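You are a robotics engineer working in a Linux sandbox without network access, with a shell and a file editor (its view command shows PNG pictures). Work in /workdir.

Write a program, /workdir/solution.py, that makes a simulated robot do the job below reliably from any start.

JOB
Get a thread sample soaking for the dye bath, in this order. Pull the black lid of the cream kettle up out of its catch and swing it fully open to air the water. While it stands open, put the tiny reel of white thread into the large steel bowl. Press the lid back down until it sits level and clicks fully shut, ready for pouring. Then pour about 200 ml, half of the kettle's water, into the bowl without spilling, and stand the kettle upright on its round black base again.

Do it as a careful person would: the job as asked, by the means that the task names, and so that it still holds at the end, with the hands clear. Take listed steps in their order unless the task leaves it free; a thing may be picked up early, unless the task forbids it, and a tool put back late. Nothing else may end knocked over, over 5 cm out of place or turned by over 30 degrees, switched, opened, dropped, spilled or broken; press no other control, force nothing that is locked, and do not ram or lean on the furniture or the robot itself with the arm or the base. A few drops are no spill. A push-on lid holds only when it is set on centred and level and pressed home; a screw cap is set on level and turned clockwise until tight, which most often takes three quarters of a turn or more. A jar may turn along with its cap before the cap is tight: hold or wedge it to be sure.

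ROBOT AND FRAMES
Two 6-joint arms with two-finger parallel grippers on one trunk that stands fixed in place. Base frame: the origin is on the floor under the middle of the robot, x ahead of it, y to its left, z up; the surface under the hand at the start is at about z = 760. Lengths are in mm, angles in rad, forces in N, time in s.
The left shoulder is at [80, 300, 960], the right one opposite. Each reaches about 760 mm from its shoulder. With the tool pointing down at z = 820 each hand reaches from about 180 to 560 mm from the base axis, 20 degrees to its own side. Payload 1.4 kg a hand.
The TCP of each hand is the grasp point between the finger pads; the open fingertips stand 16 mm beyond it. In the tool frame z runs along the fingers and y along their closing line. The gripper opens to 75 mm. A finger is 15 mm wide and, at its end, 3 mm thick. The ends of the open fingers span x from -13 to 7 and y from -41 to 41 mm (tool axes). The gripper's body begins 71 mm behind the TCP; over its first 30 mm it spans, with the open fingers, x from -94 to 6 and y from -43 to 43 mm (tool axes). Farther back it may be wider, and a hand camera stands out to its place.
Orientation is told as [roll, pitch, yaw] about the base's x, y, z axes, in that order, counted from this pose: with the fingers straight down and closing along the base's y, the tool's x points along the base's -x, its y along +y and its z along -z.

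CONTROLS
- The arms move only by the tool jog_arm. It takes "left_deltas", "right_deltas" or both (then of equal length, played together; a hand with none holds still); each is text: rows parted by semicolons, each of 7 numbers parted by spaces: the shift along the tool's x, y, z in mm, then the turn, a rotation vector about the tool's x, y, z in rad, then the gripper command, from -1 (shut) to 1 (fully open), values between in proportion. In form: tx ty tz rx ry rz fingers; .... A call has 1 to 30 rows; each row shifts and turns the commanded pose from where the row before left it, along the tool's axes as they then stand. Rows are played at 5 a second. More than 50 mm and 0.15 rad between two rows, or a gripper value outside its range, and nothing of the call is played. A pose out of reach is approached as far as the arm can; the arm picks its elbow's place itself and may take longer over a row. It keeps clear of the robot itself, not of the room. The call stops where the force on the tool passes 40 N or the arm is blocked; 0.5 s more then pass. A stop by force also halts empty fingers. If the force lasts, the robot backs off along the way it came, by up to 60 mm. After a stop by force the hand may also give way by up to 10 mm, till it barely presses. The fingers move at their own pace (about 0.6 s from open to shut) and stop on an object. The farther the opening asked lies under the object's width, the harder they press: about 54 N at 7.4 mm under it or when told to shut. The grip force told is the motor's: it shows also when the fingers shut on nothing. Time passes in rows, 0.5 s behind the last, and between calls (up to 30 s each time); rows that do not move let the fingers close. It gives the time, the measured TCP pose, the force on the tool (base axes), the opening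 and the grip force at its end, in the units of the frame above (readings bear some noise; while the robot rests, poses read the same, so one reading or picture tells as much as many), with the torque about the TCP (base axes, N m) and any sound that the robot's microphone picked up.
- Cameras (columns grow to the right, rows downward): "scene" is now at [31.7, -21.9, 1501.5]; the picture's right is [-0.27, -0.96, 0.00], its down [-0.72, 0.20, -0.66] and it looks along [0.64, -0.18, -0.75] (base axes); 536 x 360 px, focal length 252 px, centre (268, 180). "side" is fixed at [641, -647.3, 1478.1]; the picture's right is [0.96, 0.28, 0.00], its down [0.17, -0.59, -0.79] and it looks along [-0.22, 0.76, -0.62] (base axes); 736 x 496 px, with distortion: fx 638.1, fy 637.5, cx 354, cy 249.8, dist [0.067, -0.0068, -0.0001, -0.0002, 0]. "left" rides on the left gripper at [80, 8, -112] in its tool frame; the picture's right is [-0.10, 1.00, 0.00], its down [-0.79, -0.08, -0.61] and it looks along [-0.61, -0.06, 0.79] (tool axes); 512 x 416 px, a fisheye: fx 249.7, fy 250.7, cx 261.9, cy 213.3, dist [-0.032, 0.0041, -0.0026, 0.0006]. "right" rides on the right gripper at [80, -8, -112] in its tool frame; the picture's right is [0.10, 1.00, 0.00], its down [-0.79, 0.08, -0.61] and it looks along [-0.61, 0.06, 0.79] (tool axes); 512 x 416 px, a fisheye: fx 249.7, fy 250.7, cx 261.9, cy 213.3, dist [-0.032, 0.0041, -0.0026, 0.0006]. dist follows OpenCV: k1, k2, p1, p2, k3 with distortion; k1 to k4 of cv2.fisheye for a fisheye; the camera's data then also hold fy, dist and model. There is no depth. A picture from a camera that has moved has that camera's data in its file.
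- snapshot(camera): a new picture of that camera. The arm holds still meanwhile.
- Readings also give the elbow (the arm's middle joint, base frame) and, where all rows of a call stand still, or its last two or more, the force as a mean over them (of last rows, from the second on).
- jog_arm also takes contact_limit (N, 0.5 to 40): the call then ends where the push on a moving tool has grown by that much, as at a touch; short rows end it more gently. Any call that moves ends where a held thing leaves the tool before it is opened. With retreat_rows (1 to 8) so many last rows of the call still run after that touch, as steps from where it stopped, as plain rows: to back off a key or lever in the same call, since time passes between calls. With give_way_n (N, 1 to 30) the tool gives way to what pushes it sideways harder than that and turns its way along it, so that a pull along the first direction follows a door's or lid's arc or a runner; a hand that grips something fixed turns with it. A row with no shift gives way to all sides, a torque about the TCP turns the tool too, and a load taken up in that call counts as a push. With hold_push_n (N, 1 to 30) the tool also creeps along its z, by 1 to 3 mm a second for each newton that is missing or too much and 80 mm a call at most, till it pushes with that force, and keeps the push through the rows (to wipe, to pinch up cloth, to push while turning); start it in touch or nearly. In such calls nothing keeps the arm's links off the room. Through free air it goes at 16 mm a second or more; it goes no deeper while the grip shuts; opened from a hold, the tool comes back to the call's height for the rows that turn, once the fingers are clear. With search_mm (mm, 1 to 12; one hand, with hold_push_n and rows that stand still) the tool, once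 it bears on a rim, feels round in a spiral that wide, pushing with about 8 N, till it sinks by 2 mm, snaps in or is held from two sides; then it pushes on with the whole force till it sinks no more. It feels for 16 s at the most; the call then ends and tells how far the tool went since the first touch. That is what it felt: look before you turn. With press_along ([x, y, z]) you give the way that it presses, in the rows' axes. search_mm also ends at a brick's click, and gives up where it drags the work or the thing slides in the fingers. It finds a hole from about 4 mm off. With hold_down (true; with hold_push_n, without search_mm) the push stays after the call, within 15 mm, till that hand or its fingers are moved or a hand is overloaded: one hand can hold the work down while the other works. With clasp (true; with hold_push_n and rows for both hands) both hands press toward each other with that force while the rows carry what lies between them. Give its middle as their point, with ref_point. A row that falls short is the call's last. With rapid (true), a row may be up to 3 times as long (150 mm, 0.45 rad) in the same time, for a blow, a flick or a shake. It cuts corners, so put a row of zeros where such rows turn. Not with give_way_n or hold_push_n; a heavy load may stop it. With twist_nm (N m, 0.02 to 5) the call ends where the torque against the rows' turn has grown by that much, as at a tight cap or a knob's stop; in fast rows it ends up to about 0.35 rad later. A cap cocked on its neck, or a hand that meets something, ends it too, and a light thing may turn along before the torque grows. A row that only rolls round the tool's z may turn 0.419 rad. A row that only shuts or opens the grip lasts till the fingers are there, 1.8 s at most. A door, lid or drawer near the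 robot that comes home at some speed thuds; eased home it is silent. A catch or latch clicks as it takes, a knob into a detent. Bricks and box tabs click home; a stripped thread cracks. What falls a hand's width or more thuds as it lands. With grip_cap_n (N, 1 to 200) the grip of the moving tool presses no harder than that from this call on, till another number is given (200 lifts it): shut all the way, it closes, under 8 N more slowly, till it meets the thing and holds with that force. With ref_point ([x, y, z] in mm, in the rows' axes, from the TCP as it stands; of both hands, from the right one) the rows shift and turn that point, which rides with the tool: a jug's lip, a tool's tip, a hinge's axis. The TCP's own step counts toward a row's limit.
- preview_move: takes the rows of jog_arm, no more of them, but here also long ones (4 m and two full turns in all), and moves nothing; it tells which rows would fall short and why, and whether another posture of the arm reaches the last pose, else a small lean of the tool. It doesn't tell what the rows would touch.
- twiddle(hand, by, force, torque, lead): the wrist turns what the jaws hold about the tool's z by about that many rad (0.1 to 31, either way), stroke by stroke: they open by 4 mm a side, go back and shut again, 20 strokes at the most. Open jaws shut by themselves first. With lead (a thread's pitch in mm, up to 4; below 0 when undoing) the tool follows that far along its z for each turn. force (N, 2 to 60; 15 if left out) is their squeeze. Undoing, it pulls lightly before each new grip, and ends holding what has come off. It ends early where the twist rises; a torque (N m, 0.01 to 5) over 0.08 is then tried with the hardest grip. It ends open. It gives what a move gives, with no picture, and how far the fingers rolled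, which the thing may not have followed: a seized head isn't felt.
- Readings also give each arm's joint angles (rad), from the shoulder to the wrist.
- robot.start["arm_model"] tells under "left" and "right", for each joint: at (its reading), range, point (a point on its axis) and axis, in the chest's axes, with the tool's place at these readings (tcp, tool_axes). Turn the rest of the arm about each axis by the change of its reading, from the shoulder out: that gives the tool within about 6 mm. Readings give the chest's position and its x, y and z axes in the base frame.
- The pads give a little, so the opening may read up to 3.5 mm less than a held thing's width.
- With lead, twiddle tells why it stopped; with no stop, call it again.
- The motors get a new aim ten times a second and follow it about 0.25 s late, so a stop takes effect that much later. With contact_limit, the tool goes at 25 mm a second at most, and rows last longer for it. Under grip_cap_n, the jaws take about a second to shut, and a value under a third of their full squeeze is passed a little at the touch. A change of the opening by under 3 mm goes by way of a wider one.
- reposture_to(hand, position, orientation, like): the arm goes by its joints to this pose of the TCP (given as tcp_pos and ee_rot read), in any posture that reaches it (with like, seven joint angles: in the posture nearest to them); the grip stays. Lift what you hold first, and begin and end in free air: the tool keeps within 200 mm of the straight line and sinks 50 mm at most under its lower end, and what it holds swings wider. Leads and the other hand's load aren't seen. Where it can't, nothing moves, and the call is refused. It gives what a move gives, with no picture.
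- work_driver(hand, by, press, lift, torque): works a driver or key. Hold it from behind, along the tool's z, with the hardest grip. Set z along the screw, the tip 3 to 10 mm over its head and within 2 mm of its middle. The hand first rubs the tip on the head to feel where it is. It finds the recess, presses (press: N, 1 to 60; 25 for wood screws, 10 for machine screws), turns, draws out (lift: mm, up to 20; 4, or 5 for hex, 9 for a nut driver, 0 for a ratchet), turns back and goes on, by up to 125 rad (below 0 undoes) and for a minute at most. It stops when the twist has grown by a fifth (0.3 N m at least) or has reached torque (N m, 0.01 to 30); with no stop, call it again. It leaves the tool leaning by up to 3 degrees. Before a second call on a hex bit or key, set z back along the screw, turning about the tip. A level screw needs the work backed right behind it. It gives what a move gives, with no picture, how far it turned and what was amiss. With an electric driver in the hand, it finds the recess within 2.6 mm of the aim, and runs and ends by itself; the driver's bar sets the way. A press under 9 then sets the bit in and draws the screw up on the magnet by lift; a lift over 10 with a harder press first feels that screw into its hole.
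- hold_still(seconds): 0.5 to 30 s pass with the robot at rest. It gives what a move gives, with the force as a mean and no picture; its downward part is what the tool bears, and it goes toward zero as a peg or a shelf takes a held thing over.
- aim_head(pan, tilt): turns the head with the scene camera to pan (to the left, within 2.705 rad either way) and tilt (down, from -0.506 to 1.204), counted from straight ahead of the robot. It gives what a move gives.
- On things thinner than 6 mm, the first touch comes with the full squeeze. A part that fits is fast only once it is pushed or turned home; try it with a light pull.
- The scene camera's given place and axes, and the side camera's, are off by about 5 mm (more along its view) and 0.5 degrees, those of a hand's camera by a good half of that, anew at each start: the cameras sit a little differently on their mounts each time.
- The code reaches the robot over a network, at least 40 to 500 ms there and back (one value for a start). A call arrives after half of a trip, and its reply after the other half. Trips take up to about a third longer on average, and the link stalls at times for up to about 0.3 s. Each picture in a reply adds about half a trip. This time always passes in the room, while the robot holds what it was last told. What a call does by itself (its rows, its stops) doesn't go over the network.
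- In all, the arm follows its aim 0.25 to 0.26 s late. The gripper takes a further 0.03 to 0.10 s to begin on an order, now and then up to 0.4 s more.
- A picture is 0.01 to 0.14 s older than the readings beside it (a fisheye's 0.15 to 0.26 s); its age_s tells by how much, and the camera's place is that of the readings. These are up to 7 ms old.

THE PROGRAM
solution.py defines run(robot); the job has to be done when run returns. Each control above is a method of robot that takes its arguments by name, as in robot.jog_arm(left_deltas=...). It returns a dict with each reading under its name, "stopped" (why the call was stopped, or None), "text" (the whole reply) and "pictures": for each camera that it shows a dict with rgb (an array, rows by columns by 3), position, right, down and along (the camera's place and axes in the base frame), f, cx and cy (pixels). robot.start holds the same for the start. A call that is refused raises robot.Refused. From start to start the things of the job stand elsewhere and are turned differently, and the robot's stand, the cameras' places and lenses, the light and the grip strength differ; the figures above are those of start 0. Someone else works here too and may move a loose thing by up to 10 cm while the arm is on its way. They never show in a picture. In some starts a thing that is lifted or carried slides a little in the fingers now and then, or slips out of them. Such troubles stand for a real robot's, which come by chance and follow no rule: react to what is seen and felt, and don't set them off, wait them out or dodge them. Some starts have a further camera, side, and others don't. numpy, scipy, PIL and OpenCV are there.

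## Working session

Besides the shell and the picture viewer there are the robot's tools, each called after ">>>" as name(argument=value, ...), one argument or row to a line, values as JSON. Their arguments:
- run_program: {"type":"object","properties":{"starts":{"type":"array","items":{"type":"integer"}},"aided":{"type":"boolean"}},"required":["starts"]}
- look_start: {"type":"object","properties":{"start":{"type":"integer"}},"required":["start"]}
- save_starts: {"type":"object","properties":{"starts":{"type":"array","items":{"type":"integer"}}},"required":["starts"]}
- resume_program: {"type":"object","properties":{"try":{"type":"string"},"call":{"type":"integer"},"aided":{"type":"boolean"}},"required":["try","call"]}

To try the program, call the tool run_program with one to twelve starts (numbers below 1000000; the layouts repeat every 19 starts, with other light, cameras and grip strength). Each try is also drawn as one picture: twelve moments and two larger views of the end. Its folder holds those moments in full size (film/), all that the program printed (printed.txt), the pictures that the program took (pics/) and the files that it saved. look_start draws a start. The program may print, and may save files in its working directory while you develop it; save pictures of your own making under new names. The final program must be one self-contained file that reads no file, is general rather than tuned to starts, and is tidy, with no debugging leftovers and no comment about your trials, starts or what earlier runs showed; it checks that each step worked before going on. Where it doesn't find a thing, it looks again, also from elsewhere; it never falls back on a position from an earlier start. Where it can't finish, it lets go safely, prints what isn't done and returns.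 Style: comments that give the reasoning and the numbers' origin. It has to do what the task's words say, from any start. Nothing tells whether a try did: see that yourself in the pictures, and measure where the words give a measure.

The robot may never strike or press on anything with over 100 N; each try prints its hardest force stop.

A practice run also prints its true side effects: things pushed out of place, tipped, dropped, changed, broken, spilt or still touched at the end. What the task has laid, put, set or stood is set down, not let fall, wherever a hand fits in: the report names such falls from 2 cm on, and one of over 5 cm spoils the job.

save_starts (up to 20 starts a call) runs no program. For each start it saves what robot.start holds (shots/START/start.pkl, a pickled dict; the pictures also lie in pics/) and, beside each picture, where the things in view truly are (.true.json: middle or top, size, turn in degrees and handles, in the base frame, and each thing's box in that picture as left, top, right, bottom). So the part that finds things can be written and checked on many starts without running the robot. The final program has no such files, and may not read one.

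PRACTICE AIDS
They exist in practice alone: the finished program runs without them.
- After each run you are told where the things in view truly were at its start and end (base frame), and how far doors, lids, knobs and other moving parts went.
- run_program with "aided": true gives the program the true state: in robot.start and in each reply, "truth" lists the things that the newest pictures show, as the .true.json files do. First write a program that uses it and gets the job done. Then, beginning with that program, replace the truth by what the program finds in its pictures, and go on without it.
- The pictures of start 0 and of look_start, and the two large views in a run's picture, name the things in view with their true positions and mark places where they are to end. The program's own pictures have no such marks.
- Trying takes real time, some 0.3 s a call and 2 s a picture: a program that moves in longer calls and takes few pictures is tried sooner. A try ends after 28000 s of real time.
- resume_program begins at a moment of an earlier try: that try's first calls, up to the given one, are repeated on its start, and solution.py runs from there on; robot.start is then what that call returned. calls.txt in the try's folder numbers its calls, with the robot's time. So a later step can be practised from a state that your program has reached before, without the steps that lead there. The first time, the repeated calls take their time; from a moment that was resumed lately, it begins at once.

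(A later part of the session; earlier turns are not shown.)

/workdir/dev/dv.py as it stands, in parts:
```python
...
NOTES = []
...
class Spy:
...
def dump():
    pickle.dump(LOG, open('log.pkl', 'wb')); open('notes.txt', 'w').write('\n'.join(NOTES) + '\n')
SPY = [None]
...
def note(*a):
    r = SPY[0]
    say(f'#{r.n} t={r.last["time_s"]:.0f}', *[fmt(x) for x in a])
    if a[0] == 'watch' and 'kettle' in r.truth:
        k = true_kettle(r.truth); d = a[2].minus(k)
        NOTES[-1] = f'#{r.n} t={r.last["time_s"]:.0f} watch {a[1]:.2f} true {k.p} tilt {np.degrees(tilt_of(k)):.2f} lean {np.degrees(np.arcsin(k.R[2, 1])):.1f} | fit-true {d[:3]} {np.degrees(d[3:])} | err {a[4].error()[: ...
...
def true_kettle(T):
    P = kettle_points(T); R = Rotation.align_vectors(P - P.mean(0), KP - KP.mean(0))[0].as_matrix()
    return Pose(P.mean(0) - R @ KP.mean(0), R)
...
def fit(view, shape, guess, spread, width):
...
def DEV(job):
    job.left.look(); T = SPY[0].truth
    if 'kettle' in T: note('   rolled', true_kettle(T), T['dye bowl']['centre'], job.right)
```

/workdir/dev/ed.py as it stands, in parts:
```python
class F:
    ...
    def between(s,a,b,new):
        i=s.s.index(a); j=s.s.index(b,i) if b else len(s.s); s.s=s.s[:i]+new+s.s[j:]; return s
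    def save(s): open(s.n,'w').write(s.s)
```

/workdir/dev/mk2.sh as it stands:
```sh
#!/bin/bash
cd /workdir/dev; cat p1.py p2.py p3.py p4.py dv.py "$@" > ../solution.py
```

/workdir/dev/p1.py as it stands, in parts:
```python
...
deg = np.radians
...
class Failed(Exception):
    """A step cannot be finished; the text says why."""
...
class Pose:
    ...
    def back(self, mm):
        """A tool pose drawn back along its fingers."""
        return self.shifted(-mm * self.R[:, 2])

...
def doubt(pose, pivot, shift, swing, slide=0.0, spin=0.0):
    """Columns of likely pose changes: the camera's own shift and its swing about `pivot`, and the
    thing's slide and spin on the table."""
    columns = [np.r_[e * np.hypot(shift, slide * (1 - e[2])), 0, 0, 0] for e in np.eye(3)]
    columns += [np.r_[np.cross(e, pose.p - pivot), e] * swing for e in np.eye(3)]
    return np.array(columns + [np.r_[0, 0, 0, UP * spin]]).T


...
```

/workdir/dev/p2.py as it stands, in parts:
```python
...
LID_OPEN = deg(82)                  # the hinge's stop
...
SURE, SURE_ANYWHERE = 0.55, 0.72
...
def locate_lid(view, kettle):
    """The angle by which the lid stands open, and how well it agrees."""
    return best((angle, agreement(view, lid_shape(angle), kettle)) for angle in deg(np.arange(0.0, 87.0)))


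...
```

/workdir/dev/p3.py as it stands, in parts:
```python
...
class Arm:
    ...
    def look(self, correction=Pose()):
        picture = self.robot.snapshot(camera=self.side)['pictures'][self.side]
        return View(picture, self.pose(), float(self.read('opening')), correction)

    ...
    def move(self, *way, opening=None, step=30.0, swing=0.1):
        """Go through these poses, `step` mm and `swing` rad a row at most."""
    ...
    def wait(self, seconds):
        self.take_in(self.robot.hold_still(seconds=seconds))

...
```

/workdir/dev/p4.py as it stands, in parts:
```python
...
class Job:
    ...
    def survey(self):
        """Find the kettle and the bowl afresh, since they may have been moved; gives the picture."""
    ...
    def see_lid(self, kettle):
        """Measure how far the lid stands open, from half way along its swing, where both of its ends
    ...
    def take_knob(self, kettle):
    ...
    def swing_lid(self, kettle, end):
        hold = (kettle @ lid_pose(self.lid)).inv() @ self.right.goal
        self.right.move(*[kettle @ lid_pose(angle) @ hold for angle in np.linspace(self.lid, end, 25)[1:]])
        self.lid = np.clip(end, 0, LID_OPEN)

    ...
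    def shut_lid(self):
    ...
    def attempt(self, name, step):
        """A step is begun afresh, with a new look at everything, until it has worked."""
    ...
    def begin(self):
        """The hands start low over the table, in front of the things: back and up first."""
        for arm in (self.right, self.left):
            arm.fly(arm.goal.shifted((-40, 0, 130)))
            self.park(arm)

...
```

```bash
cd /workdir/runs; for d in 069_*; do echo == $d; cut -c1-400 $d/printed.txt | sed -E 's/pivot \[[^]]*\]//; s/err .*\| /| /'; done; sed -n 1,60p /workdir/dev/p2.py; cat /workdir/dev/dv.py
```

```text
== 069_start376049
grip       lid true -0.0 kettle [610.0, -121.0, 874.0] tilt 0  | seen 0 (0.83 0.59) lean 4.7
to 70      lid true 66.1 kettle [610.0, -119.0, 874.0] tilt 0  | seen 67 (0.88 0.56) lean 5.0
to 74      lid true 69.9 kettle [609.0, -119.0, 874.0] tilt 0  | seen 70 (0.88 0.55) lean 5.0
to 78      lid true 73.8 kettle [609.0, -119.0, 874.0] tilt 0  | seen 74 (0.89 0.61) lean 4.7
to 82      lid true 77.7 kettle [610.0, -119.0, 874.0] tilt 0  | seen 78 (0.86 0.55) lean 4.8
to 86      lid true 81.5 kettle [610.0, -118.0, 874.0] tilt 0  | seen 81 (0.78 0.33) lean 4.9
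back 82    lid true 80.3 kettle [610.0, -119.0, 874.0] tilt 0  | seen 80 (0.85 0.49) lean 5.0
back 78    lid true 77.1 kettle [610.0, -119.0, 874.0] tilt 0  | seen 76 (0.88 0.49) lean 5.0
back 74    lid true 73.4 kettle [610.0, -119.0, 874.0] tilt 0  | seen 73 (0.88 0.51) lean 5.1
back 68    lid true 67.8 kettle [610.0, -119.0, 874.0] tilt 0  | seen 68 (0.88 0.58) lean 5.3
let go     lid true -0.0 kettle [610.0, -119.0, 874.0] tilt 0  err [-2.1  1.8 11.3] [-0.4 -1.4 -0.3] F [ 0.5 -1.5 -1.1] T [0.04, 0.12, 0.02]
away       lid true -0.0 kettle [610.0, -119.0, 874.0] tilt 0  err [-6.2 -0.6 -0.9] [-0.4  0.7  0. ] F [3.8 1.7 0.8] T [-0.03, -0.07, -0.09]
== 069_start570663
grip       lid true 0.7 kettle [510.0, -172.0, 874.0] tilt 0  | seen 1 (0.82 0.68) lean -0.7
to 70      lid true 69.6 kettle [510.0, -172.0, 874.0] tilt 0  | seen 70 (0.82 0.65) lean -0.4
to 74      lid true 73.9 kettle [510.0, -172.0, 874.0] tilt 0  | seen 74 (0.87 0.68) lean -0.4
to 78      lid true 77.6 kettle [510.0, -172.0, 874.0] tilt 0  | seen 78 (0.88 0.58) lean -0.2
to 82      lid true 81.8 kettle [510.0, -172.0, 874.0] tilt 0  | seen 82 (0.86 0.65) lean -0.3
to 86      lid true 82.0 kettle [510.0, -175.0, 875.0] tilt 1  | seen 83 (0.88 0.50) lean -1.6
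back 82    lid true 81.9 kettle [510.0, -172.0, 874.0] tilt 0  | seen 82 (0.87 0.57) lean -0.2
back 78    lid true 78.0 kettle [510.0, -173.0, 874.0] tilt 0  | seen 78 (0.85 0.56) lean -0.1
back 74    lid true 74.3 kettle [510.0, -173.0, 874.0] tilt 0  | seen 75 (0.86 0.51) lean -0.3
back 68    lid true 68.0 kettle [510.0, -173.0, 874.0] tilt 0  | seen 68 (0.80 0.57) lean -0.2
let go     lid true -0.0 kettle [510.0, -173.0, 874.0] tilt 0  err [-2.9 -0.5  0.2] [-0.5  0.3 -0.3] F [ 1.1  0.4 -0.8] T [0.07, -0.05, 0.06]
away       lid true -0.0 kettle [510.0, -173.0, 874.0] tilt 0  err [-4.9  0.9 -0.7] [-0.   0.3  0.1] F [3.  0.5 0.4] T [0.0, -0.05, -0.03]
== 069_start808703
grip       lid true -0.0 kettle [560.0, -221.0, 874.0] tilt 0  | seen 8 (0.72 0.24) lean -4.2
to 70      lid true 69.8 kettle [564.0, -223.0, 875.0] tilt 1  | seen 70 (0.77 0.68) lean -0.9
to 74      lid true 73.2 kettle [565.0, -224.0, 875.0] tilt 1  | seen 73 (0.80 0.82) lean -0.4
to 78      lid true 77.3 kettle [568.0, -220.0, 874.0] tilt 0  | seen 77 (0.81 0.72) lean -0.4
to 82      lid true 81.6 kettle [568.0, -220.0, 874.0] tilt 0  | seen 83 (0.76 0.40) lean 0.2
to 86      lid true 82.0 kettle [568.0, -220.0, 874.0] tilt 0  | seen 83 (0.78 0.46) lean 0.3
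back 82    lid true 79.9 kettle [568.0, -220.0, 874.0] tilt 0  | seen 80 (0.80 0.66) lean 0.3
back 78    lid true 75.6 kettle [569.0, -220.0, 874.0] tilt 0  | seen 76 (0.80 0.71) lean -0.1
back 74    lid true 71.4 kettle [569.0, -220.0, 874.0] tilt 0  | seen 72 (0.79 0.70) lean -0.3
back 68    lid true 64.5 kettle [569.0, -220.0, 874.0] tilt 0  | seen 65 (0.77 0.79) lean -0.7
let go     lid true -0.0 kettle [568.0, -220.0, 874.0] tilt 0  err [-2.2  1.   3.9] [ 0.7  0.5 -0.4] F [-1.3 -1.1 -1.5] T [-0.06, -0.16, 0.03]
away       lid true -0.0 kettle [568.0, -220.0, 874.0] tilt 0  err [-4.  -1.8  3.6] [-0.2 -0.2 -0.2] F [ 3.6  0.5 -0.4] T [0.0, -0.04, -0.04]
== 069_start816180
grip       lid true 1.5 kettle [610.0, -172.0, 874.0] tilt 0  | seen 2 (0.83 0.65) lean -0.4
to 70      lid true 71.2 kettle [610.0, -173.0, 874.0] tilt 0  | seen 71 (0.83 0.68) lean -0.5
to 74      lid true 75.1 kettle [610.0, -174.0, 874.0] tilt 0  | seen 75 (0.83 0.64) lean -0.2
to 78      lid true 79.2 kettle [610.0, -174.0, 874.0] tilt 0  | seen 80 (0.89 0.58) lean -0.2
to 82      lid true 82.0 kettle [610.0, -174.0, 874.0] tilt 0  | seen 82 (0.89 0.69) lean -0.5
to 86      lid true 82.0 kettle [609.0, -175.0, 875.0] tilt 1  | seen 82 (0.88 0.57) lean -1.2
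back 82    lid true 82.0 kettle [609.0, -174.0, 874.0] tilt 0  | seen 82 (0.85 0.61) lean -0.1
back 78    lid true 78.5 kettle [609.0, -174.0, 874.0] tilt 0  | seen 79 (0.88 0.63) lean -0.1
back 74    lid true 74.4 kettle [609.0, -174.0, 874.0] tilt 0  | seen 74 (0.90 0.73) lean -0.2
back 68    lid true 68.9 kettle [609.0, -174.0, 874.0] tilt 0  | seen 69 (0.81 0.71) lean -0.1
let go     lid true -0.0 kettle [609.0, -174.0, 874.0] tilt 0  err [-3.4  0.3  3.3] [-0.6 -0.3  0.1] F [ 1.2  0.4 -2. ] T [0.11, -0.07, 0.02]
away       lid true -0.0 kettle [609.0, -174.0, 874.0] tilt 0  err [-5.2 -0.3 -1.9] [-0.1  0.6  0.5] F [3.8 0.4 0.9] T [0.04, -0.06, -0.07]

# ------------------------------------------------------------------ the things
# All sizes here are measures of the things, triangulated from the cameras' pictures. The kettle's frame
# lies in the middle of its underside, with x towards the spout; the bowl's under its middle; the reel's
# in its middle, with z along its hole.

SEAT = TABLE + 16                   # the kettle's underside when it stands on its base
HINGE = np.array([-62.0, 0.0, 199.0])
KNOB = np.array([12.5, 0.0, 220.5])
LID_OPEN = deg(82)                  # the hinge's stop
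LIP = np.array([80.0, 0.0, 195.0])
HANDLE = np.array([-125.0, 0.0, 95.0])
MIDDLE = np.array([0.0, 0.0, 100.0])
RIM, RIM_Z, FLOOR, FLOOR_Z = 128.0, 124.0, 56.0, 3.0        # the bowl
WALL = np.array([(FLOOR, FLOOR_Z), (76, 20), (91, 40), (103, 65), (113, 95), (120, RIM_Z)])     # inside
REEL_R, REEL_HALF = 14.0, 21.5

LID_PROFILE = (53, 191), (58, 196.5), (58, 200.5), (50, 203), (30, 206.5), (5, 207.5)       # radius, height
LID_SOLID = np.vstack([arc(r, z, n=48) for r, z in LID_PROFILE])
LID_SOLID[:, 0] = np.minimum(LID_SOLID[:, 0], 40)           # it is cut off short of the spout
KNOB_SOLID = np.vstack([arc(r, z) for r, z in ((8, -4.5), (11, -2), (11, 2), (9, 4))]) + KNOB


def kettle_radius(z):
    return 78.7 - 0.11 * (z - 19.4)


def handle_line():
    """The handle's middle line: out from the top, down at a slant, and back in."""
    a = np.linspace(0, np.pi / 2, 5)
    x = np.r_[-68, -77, -89 - 29.8 * np.sin(a), np.full(8, -118.8), -89 - 29.8 * np.cos(a), -82]
    z = np.r_[183.3, 183.3, 153.5 + 29.8 * np.cos(a), np.linspace(153.5, 75, 10)[1:-1], 75 - 29.8 * np.sin(a), 45.2]
    x = x - 8.4 * (183.3 - z) / 138 * np.clip((-x - 79) / 40, 0, 1)
    return np.c_[x, 0 * x, z - np.where(z > 120, 6.0, 5.0) * (x + 118.8) / 60]


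def lid_pose(angle):
    """Where the lid stands in the kettle's frame when it is opened by `angle`."""
    return Pose(HINGE, turn((0, -angle, 0))) @ Pose(-HINGE)


def unhidden(edges, eye):
    """Without the edges that the kettle's own body hides."""
    steps = np.array([4, 10, 20, 35, 55, 80, 110])[:, None]
    way = edges[:, None, :3] + unit(eye - edges[:, :3])[:, None] * steps
    inside = np.hypot(way[..., 0], way[..., 1]) < kettle_radius(way[..., 2]) - 1.5
    return edges[~(inside & (way[..., 2] > 0) & (way[..., 2] < 196)).any(1)]


def kettle_round(eye):
    """What looks the same however the kettle is turned: the cream cone between its black ends."""
    parts, (a0, a1) = flanks(eye, (kettle_radius(28), 28), (kettle_radius(165), 165), 18, 0)
    foot, top = arc(77.8, 19.4, a0 + 0.1, a1 - 0.1, 24), arc(58.0, 192.7, a0 + 0.1, a1 - 0.1, 24)
    return np.vstack(parts + [curve(foot, -UP, 1), curve(top, UP, 1)])


def kettle_marks(eye):
    """What tells how the kettle is turned: the black handle and the black frame of the gauge."""
    line = handle_line()
    aside = unit(np.cross(np.gradient(line, axis=0), line - eye))

# ---- development hooks
import pickle, time
np.set_printoptions(precision=1, suppress=True, linewidth=200)
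LOG = []
NOTES = []
def say(*a): NOTES.append(' '.join(str(x) for x in a))
class Spy:
    def __init__(s, robot):
        s.r = robot; s.start = robot.start; s.Refused = robot.Refused; s.n = 0; s.truth = {}; s.last = robot.start; s.take(robot.start); s.verbose = True
    def take(s, r):
        for t in r.get('truth', []): s.truth[t['name']] = t
    def __getattr__(s, name):
        f = getattr(s.r, name)
        def call(**kw):
            r = f(**kw); s.n += 1; s.take(r)
            if name == 'snapshot':
                LOG.append(dict(n=s.n, camera=kw['camera'], cam=r['pictures'][kw['camera']], read={k: v for k, v in s.last.items() if k not in ('pictures', 'truth')}, truth=r.get('truth'), fits=[]))
            elif name != 'preview_move':
                s.last = r
                extra = [l for l in r['text'].split('\n') if not l.startswith(('left_', 'right_', 'chest', 'head', 'time', 'right joints', 'left joints')) and l.strip()]
                if r['stopped'] or any('ound' in l or 'hear' in l or 'reach' in l for l in extra): say('   !!', s.n, r['time_s'], r['stopped'], extra)
            return r
        return call
def st(a, tag=''):
    e = a.error(); l = a.command.minus(a.pose())
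    say(f'{tag:10s} #{a.robot.n} t={a.readings["time_s"]:.1f}', a.pose().p, 'err', e[:3], np.degrees(e[3:]), 'lag', l[:3], np.degrees(l[3:]), 'F', a.read('wrist_force'), 'T', np.round(a.read('wrist_torque'), 2).tolist(), 'op', a.read('opening'), a.read('grasp_force'))
def tr(robot, *names):
    say('      ', *[(n, {k: v for k, v in robot.truth[n].items() if k in ('centre', 'tilt', 'yaw', 'now')}) for n in names])
def dump():
    pickle.dump(LOG, open('log.pkl', 'wb')); open('notes.txt', 'w').write('\n'.join(NOTES) + '\n')
SPY = [None]
def fmt(x):
    if isinstance(x, Pose): return f'<{x.p} {np.degrees(Rotation.from_matrix(x.R).as_euler("xyz"))}>'
    if isinstance(x, Arm):
        e = x.error(); l = x.command.minus(x.pose())
        return f'[{x.side} {x.pose().p} err {e[:3]} {np.degrees(e[3:])} lag {l[:3]} {np.degrees(l[3:])} F {x.read("wrist_force")} op {x.read("opening")}]'
    if isinstance(x, (float, np.floating)): return f'{x:.2f}'
    return str(x)
def note(*a):
    r = SPY[0]
    say(f'#{r.n} t={r.last["time_s"]:.0f}', *[fmt(x) for x in a])
    if a[0] == 'watch' and 'kettle' in r.truth:
        k = true_kettle(r.truth); d = a[2].minus(k)
        NOTES[-1] = f'#{r.n} t={r.last["time_s"]:.0f} watch {a[1]:.2f} true {k.p} tilt {np.degrees(tilt_of(k)):.2f} lean {np.degrees(np.arcsin(k.R[2, 1])):.1f} | fit-true {d[:3]} {np.degrees(d[3:])} | err {a[4].error()[:3]} {np.degrees(a[4].error()[3:])} op {a[4].read("opening")} lead {a[4].lead[:3]} {np.degrees(a[4].lead[3:])}'
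def kettle_points(T):
    return np.array([T['kettle']['handles'][0], T['kettle lid']['centre'], T['kettle lid']['handles'][0], T['kettle lid']['pivot'], T['kettle switch']['centre'], T['kettle switch']['handles'][0], T['kettle switch']['pivot']], float)
KP = standing(560, -140, 776, np.pi / 2).inv()(np.array([[560, -265, 889], [561, -143, 975], [560, -127, 998], [560, -202, 975], [463, -195, 798], [459, -198, 802], [497, -176, 798.]]))
def true_kettle(T):
    P = kettle_points(T); R = Rotation.align_vectors(P - P.mean(0), KP - KP.mean(0))[0].as_matrix()
    return Pose(P.mean(0) - R @ KP.mean(0), R)
_fit = fit
def fit(view, shape, guess, spread, width):
    pose, score = _fit(view, shape, guess, spread, width)
    name = shape.__qualname__.split('.')[0]
    if len(LOG) and LOG[-1]['camera'] == 'scene' and score < 0.6: return pose, score
    if LOG:
        LOG[-1]['fits'].append(dict(name=name, guess=(guess.p, guess.R), pose=(pose.p, pose.R), score=score, spread=spread, width=width, view=(view.pose.p, view.pose.R),
            angle=shape.__closure__[0].cell_contents if shape.__closure__ else None))
        d = pose.minus(guess)
        if QUIET[0] is False: say(f'      fit #{SPY[0].n}', name, round(score, 2), d[:3], np.degrees(d[3:]))
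    return pose, score
QUIET = [False]

def joints(a):
    q = a.read('joint angles'); here = a.chain(q)[0]
    qc = a.posture(here.moved(a.command.minus(a.pose())))[0]
    tool, J = a.chain(q); lift = 10 * UP
    tau = J.T @ np.r_[lift, np.cross(tool.R @ a.balance, lift)] / 1000
    return 'dq', np.degrees(qc - q)[JOINTS], 'dq10', np.degrees(tau / STIFFNESS), 'q', np.round(q[JOINTS], 2).tolist()

def DEV(job):
    job.left.look(); T = SPY[0].truth
    if 'kettle' in T: note('   rolled', true_kettle(T), T['dye bowl']['centre'], job.right)
```

```bash
cd /workdir/dev; cat > go_lid2.py <<'EOF'

def state(job, tag):
    job.right.look(); T = SPY[0].truth; k = T['kettle']; l = T['kettle lid']
    print(f"{tag:10s} lid true {l.get('now')} kettle {k['centre']} tilt {k['tilt']}")


def run(robot):
    SPY[0] = robot = Spy(robot)
    try:
        job = Job(robot); job.begin(); job.survey()
        kettle = job.see_lid(job.kettle); arm = job.right
        for a in (80, 78, 76, 74, 72):
            kettle = job.take_knob(kettle)
            job.swing_lid(kettle, deg(60))
            job.swing_lid(kettle, deg(a)); state(job, f'to {a}')
            arm.move(opening=50); state(job, 'let go')
            arm.move(arm.goal.back(100), step=15); arm.wait(3); state(job, 'away')
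            kettle = job.see_lid(kettle)
    finally:
        dump()
EOF
./mk2.sh go_lid2.py
```

```text
(no output)
```

>>> run_program(
  starts=[570663,816180,376049],
  aided=true,
)

```text
start 570663: the program ran to its end; ended at 205 s after 113 calls; force stops 0; side effects: none; picture: runs/070_start570663/film.png
truly, at the start (base frame, mm): kettle lid middle [511.0, -143.0, 975.0], turned to -0.0 degrees (shut 0.0, open 82.0); thread spool middle [352.0, 285.0, 781.0], turned -145.0 degrees; dye bowl middle [520.0, 107.0, 822.0], turned -84.0 degrees; kettle middle [510.0, -171.0, 874.0], turned -90.0 degrees; kettle switch middle [413.0, -195.0, 798.0], turned to 0.0 degrees (shut 0.0, open 14.0); kettle plug middle [490.0, -380.0, 781.0], turned -90.0 degrees; kettle base cord middle [519.0, -268.0, 769.0]; kettle base middle [510.0, -140.0, 771.0], turned -90.0 degrees; ball winder core middle [690.0, -180.0, 807.0], turned -90.0 degrees; ball winder core middle [750.0, -260.0, 807.0], turned -90.0 degrees; taut yarn hank middle [626.0, 600.0, 813.0], turned -90.0 degrees; ball winder crank middle [610.0, -620.0, 823.0], turned to 0.0 degrees (shut 0.0, open 360.0); empty spool middle [750.0, -40.0, 811.0], turned -90.0 degrees; ball winder chuck middle [760.0, -548.0, 811.0], turned to 0.0 degrees (shut 0.0, open 360.0)
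truly, at the end (base frame, mm): kettle lid middle [516.0, -147.0, 975.0], turned to -0.0 degrees (shut 0.0, open 82.0); thread spool middle [352.0, 285.0, 781.0], turned -145.0 degrees; dye bowl middle [520.0, 107.0, 822.0], turned -84.0 degrees; kettle middle [517.0, -175.0, 874.0], turned -86.0 degrees; kettle switch middle [422.0, -206.0, 798.0], turned to 0.0 degrees (shut 0.0, open 14.0); kettle base cord middle [519.0, -267.0, 769.0]; kettle base middle [511.0, -140.0, 771.0], turned -89.0 degrees; kettle plug middle [490.0, -380.0, 781.0], turned -90.0 degrees; taut yarn hank middle [626.0, 600.0, 813.0], turned -90.0 degrees; ball winder core middle [690.0, -180.0, 807.0], turned -90.0 degrees
truly, parts that move: kettle lid turns from 0 (shut) to 82 (open) degrees: -0 at the start, -0 to 81.7 on the way, -0 at the end; kettle switch turns from 0 (shut) to 14 (open) degrees: 0 at the start, 0 to 0 on the way, 0 at the end; ball winder crank turns from 0 (shut) to 360 (open) degrees: 0 at the start, 0 to 0 on the way, 0 at the end; ball winder chuck turns from 0 (shut) to 360 (open) degrees: 0 at the start, 0 to 0 on the way, 0 at the end
to 80      lid true 79.7 kettle [511.0, -173.0, 874.0] tilt 0
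let go     lid true 81.7 kettle [511.0, -173.0, 874.0] tilt 0
away       lid true 81.7 kettle [511.0, -173.0, 874.0] tilt 0
to 78      lid true 76.7 kettle [512.0, -173.0, 874.0] tilt 0
let go     lid true -0.0 kettle [512.0, -173.0, 874.0] tilt 0
away       lid true -0.0 kettle [512.0, -173.0, 874.0] tilt 0
to 76      lid true 75.6 kettle [513.0, -175.0, 874.0] tilt 0
let go     lid true 75.6 kettle [513.0, -175.0, 874.0] tilt 0
away       lid true 75.6 kettle [513.0, -175.0, 874.0] tilt 0
to 74      lid true 67.6 kettle [516.0, -173.0, 874.0] tilt 0
let go     lid true -0.0 kettle [516.0, -173.0, 874.0] tilt 0
away       lid true -0.0 kettle [516.0, -173.0, 874.0] tilt 0
to 72      lid true 71.1 kettle [517.0, -175.0, 874.0] tilt 0
let go     lid true -0.0 kettle [517.0, -175.0, 874.0] tilt 0
away       lid true -0.0 kettle [517.0, -175.0, 874.0] tilt 0

start 816180: the program ran to its end; ended at 182 s after 120 calls; force stops 0; side effects: none; picture: runs/070_start816180/film.png
truly, at the start (base frame, mm): kettle lid middle [611.0, -143.0, 975.0], turned to -0.0 degrees (shut 0.0, open 82.0); thread spool middle [399.0, 265.0, 781.0], turned -158.0 degrees; dye bowl middle [640.0, 106.0, 822.0], turned 4.0 degrees; kettle middle [610.0, -171.0, 874.0], turned -90.0 degrees; kettle switch middle [513.0, -195.0, 798.0], turned to 0.0 degrees (shut 0.0, open 14.0); kettle plug middle [590.0, -380.0, 781.0], turned -90.0 degrees; kettle base cord middle [619.0, -268.0, 769.0]; kettle base middle [610.0, -140.0, 771.0], turned -90.0 degrees; ball winder core middle [790.0, -180.0, 807.0], turned -90.0 degrees
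truly, at the end (base frame, mm): kettle lid middle [613.0, -149.0, 975.0], turned to -0.0 degrees (shut 0.0, open 82.0); thread spool middle [399.0, 265.0, 781.0], turned -158.0 degrees; dye bowl middle [640.0, 106.0, 822.0], turned 4.0 degrees; kettle middle [612.0, -177.0, 874.0], turned -90.0 degrees; kettle switch middle [516.0, -201.0, 798.0], turned to 0.0 degrees (shut 0.0, open 14.0); kettle base middle [611.0, -140.0, 771.0], turned -90.0 degrees; kettle base cord middle [619.0, -267.0, 769.0]; kettle plug middle [590.0, -380.0, 781.0], turned -90.0 degrees; ball winder core middle [790.0, -180.0, 807.0], turned -90.0 degrees
truly, parts that move: kettle lid turns from 0 (shut) to 82 (open) degrees: -0 at the start, -0 to 81.9 on the way, -0 at the end; kettle switch turns from 0 (shut) to 14 (open) degrees: 0 at the start, 0 to 0 on the way, 0 at the end
to 80      lid true 78.8 kettle [610.0, -172.0, 874.0] tilt 0
let go     lid true 81.7 kettle [610.0, -172.0, 874.0] tilt 0
away       lid true 81.7 kettle [610.0, -172.0, 874.0] tilt 0
to 78      lid true 76.7 kettle [611.0, -173.0, 874.0] tilt 0
let go     lid true 79.6 kettle [611.0, -173.0, 874.0] tilt 0
away       lid true 81.8 kettle [611.0, -173.0, 874.0] tilt 0
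to 76      lid true 74.2 kettle [612.0, -174.0, 874.0] tilt 0
let go     lid true -0.0 kettle [612.0, -174.0, 874.0] tilt 0
away       lid true -0.0 kettle [612.0, -174.0, 874.0] tilt 0
to 74      lid true 73.2 kettle [612.0, -175.0, 874.0] tilt 0
let go     lid true -0.0 kettle [612.0, -175.0, 874.0] tilt 0
away       lid true -0.0 kettle [612.0, -175.0, 874.0] tilt 0
to 72      lid true 70.8 kettle [612.0, -177.0, 874.0] tilt 0
let go     lid true -0.0 kettle [612.0, -177.0, 874.0] tilt 0
away       lid true -0.0 kettle [612.0, -177.0, 874.0] tilt 0

start 376049: the program ran to its end; ended at 178 s after 114 calls; force stops 0; side effects: none; picture: runs/070_start376049/film.png
truly, at the start (base frame, mm): kettle lid middle [611.0, -93.0, 975.0], turned to -0.0 degrees (shut 0.0, open 82.0); thread spool middle [449.0, 92.0, 781.0], turned 157.0 degrees; dye bowl middle [667.0, 194.0, 822.0], turned 6.0 degrees; kettle middle [610.0, -121.0, 874.0], turned -90.0 degrees; kettle switch middle [513.0, -145.0, 798.0], turned to 0.0 degrees (shut 0.0, open 14.0); kettle plug middle [590.0, -330.0, 781.0], turned -90.0 degrees; kettle base cord middle [619.0, -218.0, 769.0]; kettle base middle [610.0, -90.0, 771.0], turned -90.0 degrees; ball winder crank middle [710.0, -570.0, 823.0], turned to 0.0 degrees (shut 0.0, open 360.0); ball winder core middle [790.0, -130.0, 807.0], turned -90.0 degrees
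truly, at the end (base frame, mm): kettle lid middle [613.0, -88.0, 975.0], turned to -0.0 degrees (shut 0.0, open 82.0); thread spool middle [449.0, 92.0, 781.0], turned 157.0 degrees; dye bowl middle [667.0, 194.0, 822.0], turned 6.0 degrees; kettle middle [611.0, -116.0, 874.0], turned -94.0 degrees; kettle switch middle [513.0, -134.0, 798.0], turned to 0.0 degrees (shut 0.0, open 14.0); kettle base middle [611.0, -89.0, 771.0], turned -90.0 degrees; kettle base cord middle [619.0, -217.0, 769.0]; kettle plug middle [590.0, -330.0, 781.0], turned -90.0 degrees; ball winder core middle [790.0, -130.0, 807.0], turned -90.0 degrees
truly, parts that move: kettle lid turns from 0 (shut) to 82 (open) degrees: -0 at the start, -0 to 81.9 on the way, -0 at the end; kettle switch turns from 0 (shut) to 14 (open) degrees: 0 at the start, 0 to 0 on the way, 0 at the end; ball winder crank turns from 0 (shut) to 360 (open) degrees: 0 at the start, 0 to 0 on the way, 0 at the end
to 80      lid true 75.9 kettle [610.0, -117.0, 875.0] tilt 1
let go     lid true 75.9 kettle [609.0, -117.0, 874.0] tilt 0
away       lid true 75.9 kettle [609.0, -117.0, 874.0] tilt 0
to 78      lid true 77.4 kettle [610.0, -116.0, 874.0] tilt 0
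let go     lid true 81.1 kettle [610.0, -116.0, 874.0] tilt 0
away       lid true 81.9 kettle [610.0, -116.0, 874.0] tilt 0
to 76      lid true 75.0 kettle [611.0, -117.0, 874.0] tilt 0
let go     lid true 75.1 kettle [611.0, -117.0, 874.0] tilt 0
away       lid true 75.1 kettle [611.0, -117.0, 874.0] tilt 0
to 74      lid true 72.1 kettle [613.0, -117.0, 874.0] tilt 0
let go     lid true -0.0 kettle [613.0, -117.0, 874.0] tilt 0
away       lid true -0.0 kettle [613.0, -117.0, 874.0] tilt 0
to 72      lid true 68.6 kettle [611.0, -116.0, 874.0] tilt 0
let go     lid true -0.0 kettle [611.0, -116.0, 874.0] tilt 0
away       lid true -0.0 kettle [611.0, -116.0, 874.0] tilt 0
```

```bash
cd /workdir; cp dev/final_v4.py solution.py; md5sum solution.py; ls runs | tail -5; grep -h " lid " runs/0[4-6]*/notes.txt | awk '{print $4}' | awk '$1>50' | sort -n | uniq -c
```

```text
8a490021edc24fb9af995f63ab61d177  solution.py
069_start808703
069_start816180
070_start376049
070_start570663
070_start816180
      1 open
     22 81.00
     40 82.00
```

```bash
cd /workdir/dev; cat ed.py; cat p0.py; grep -n "SURE" p1.py p2.py | head
```

```text
class F:
    def __init__(s,n): s.n=n; s.s=open(n).read()
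    def sub(s,a,b,n=1):
        assert s.s.count(a)==n,(s.s.count(a),a); s.s=s.s.replace(a,b); return s
    def between(s,a,b,new):
        i=s.s.index(a); j=s.s.index(b,i) if b else len(s.s); s.s=s.s[:i]+new+s.s[j:]; return s
    def save(s): open(s.n,'w').write(s.s)
"""Air the kettle, put the reel of thread into the bowl, shut the lid, pour half of the water onto the
reel, and stand the kettle on its base again.

The things are found by fitting the edges of their shapes to the pictures. The head's camera tells
roughly where they are; a hand then looks again as it comes near, which cancels the error of its own
readings. The right hand works the lid and carries the kettle. The left one moves the reel, and then
watches the pour from the side. Every step ends with a check, and is begun afresh if that fails.

Lengths are in mm, angles in rad, forces in N.
"""
p2.py:123:SURE, SURE_ANYWHERE = 0.55, 0.72
```

```bash
cd /workdir/dev; cp p4.py p4_v9.py; python3 - <<'EOF'
from ed import F
f = F('p4.py')
f.between('    def leave_knob(self, kettle):', '    def shut_lid(self):', '''    def trailing(self, kettle):
        """By how much the gripped lid lags behind the hand's goal: the wrist and the pads give by up to 6 degrees."""
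        view = self.right.look()
        seen, one = fit(view, kettle_body, kettle, doubt(kettle, view.pivot, 11, deg(4), 5, 0.1), 9)
        angle, other = locate_lid(view, seen)
        note('trailing', np.degrees(self.lid - angle), one, other)
        return np.clip(self.lid - angle, deg(-2), deg(8)) if one > SURE and other > 0.35 else deg(2)

    def leave_knob(self, kettle):
        DEV(self, 'before release')
        self.right.move(opening=50)
        self.right.move(self.right.goal.back(100), step=15)
        self.see_lid(kettle)

    def open_lid(self):
        """The lid stays up only beyond 77 degrees. But swung on past its stop it tips the kettle, which
        shakes it shut again as it rocks back. So the last of the swing is measured."""
        self.survey()
        kettle = self.see_lid(self.kettle)
        if self.lid < LID_OPEN - deg(3):
            kettle = self.take_knob(kettle)
            self.swing_lid(kettle, LID_OPEN - deg(8))
            self.swing_lid(kettle, LID_OPEN + self.trailing(kettle))
            self.leave_knob(kettle)
        if self.lid < LID_OPEN - deg(3):
            raise Failed('the lid is not fully open')

''').save()
g = F('dv.py')
g.between('def DEV(job):', None, '''def DEV(job, tag=None):
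    if tag:
        job.right.look(); T = SPY[0].truth
        if 'kettle' in T: note(tag, T['kettle lid'].get('now'), T['kettle']['centre'], T['kettle']['tilt'])
        return
    job.left.look(); T = SPY[0].truth
    if 'kettle' in T: note('   rolled', true_kettle(T), T['dye bowl']['centre'], job.right)
''').save()
EOF
cat > go_lid3.py <<'EOF'

def run(robot):
    SPY[0] = robot = Spy(robot)
    try:
        job = Job(robot); job.begin()
        job.attempt('open', job.open_lid)
        for l in NOTES:
            if any(k in l for k in ('trailing', 'before release', ' lid ', 'TROUBLE')): print(l)
    finally:
        dump()
EOF
awk 'length>118' p4.py; ./mk2.sh go_lid3.py
```

```text
(no output)
```

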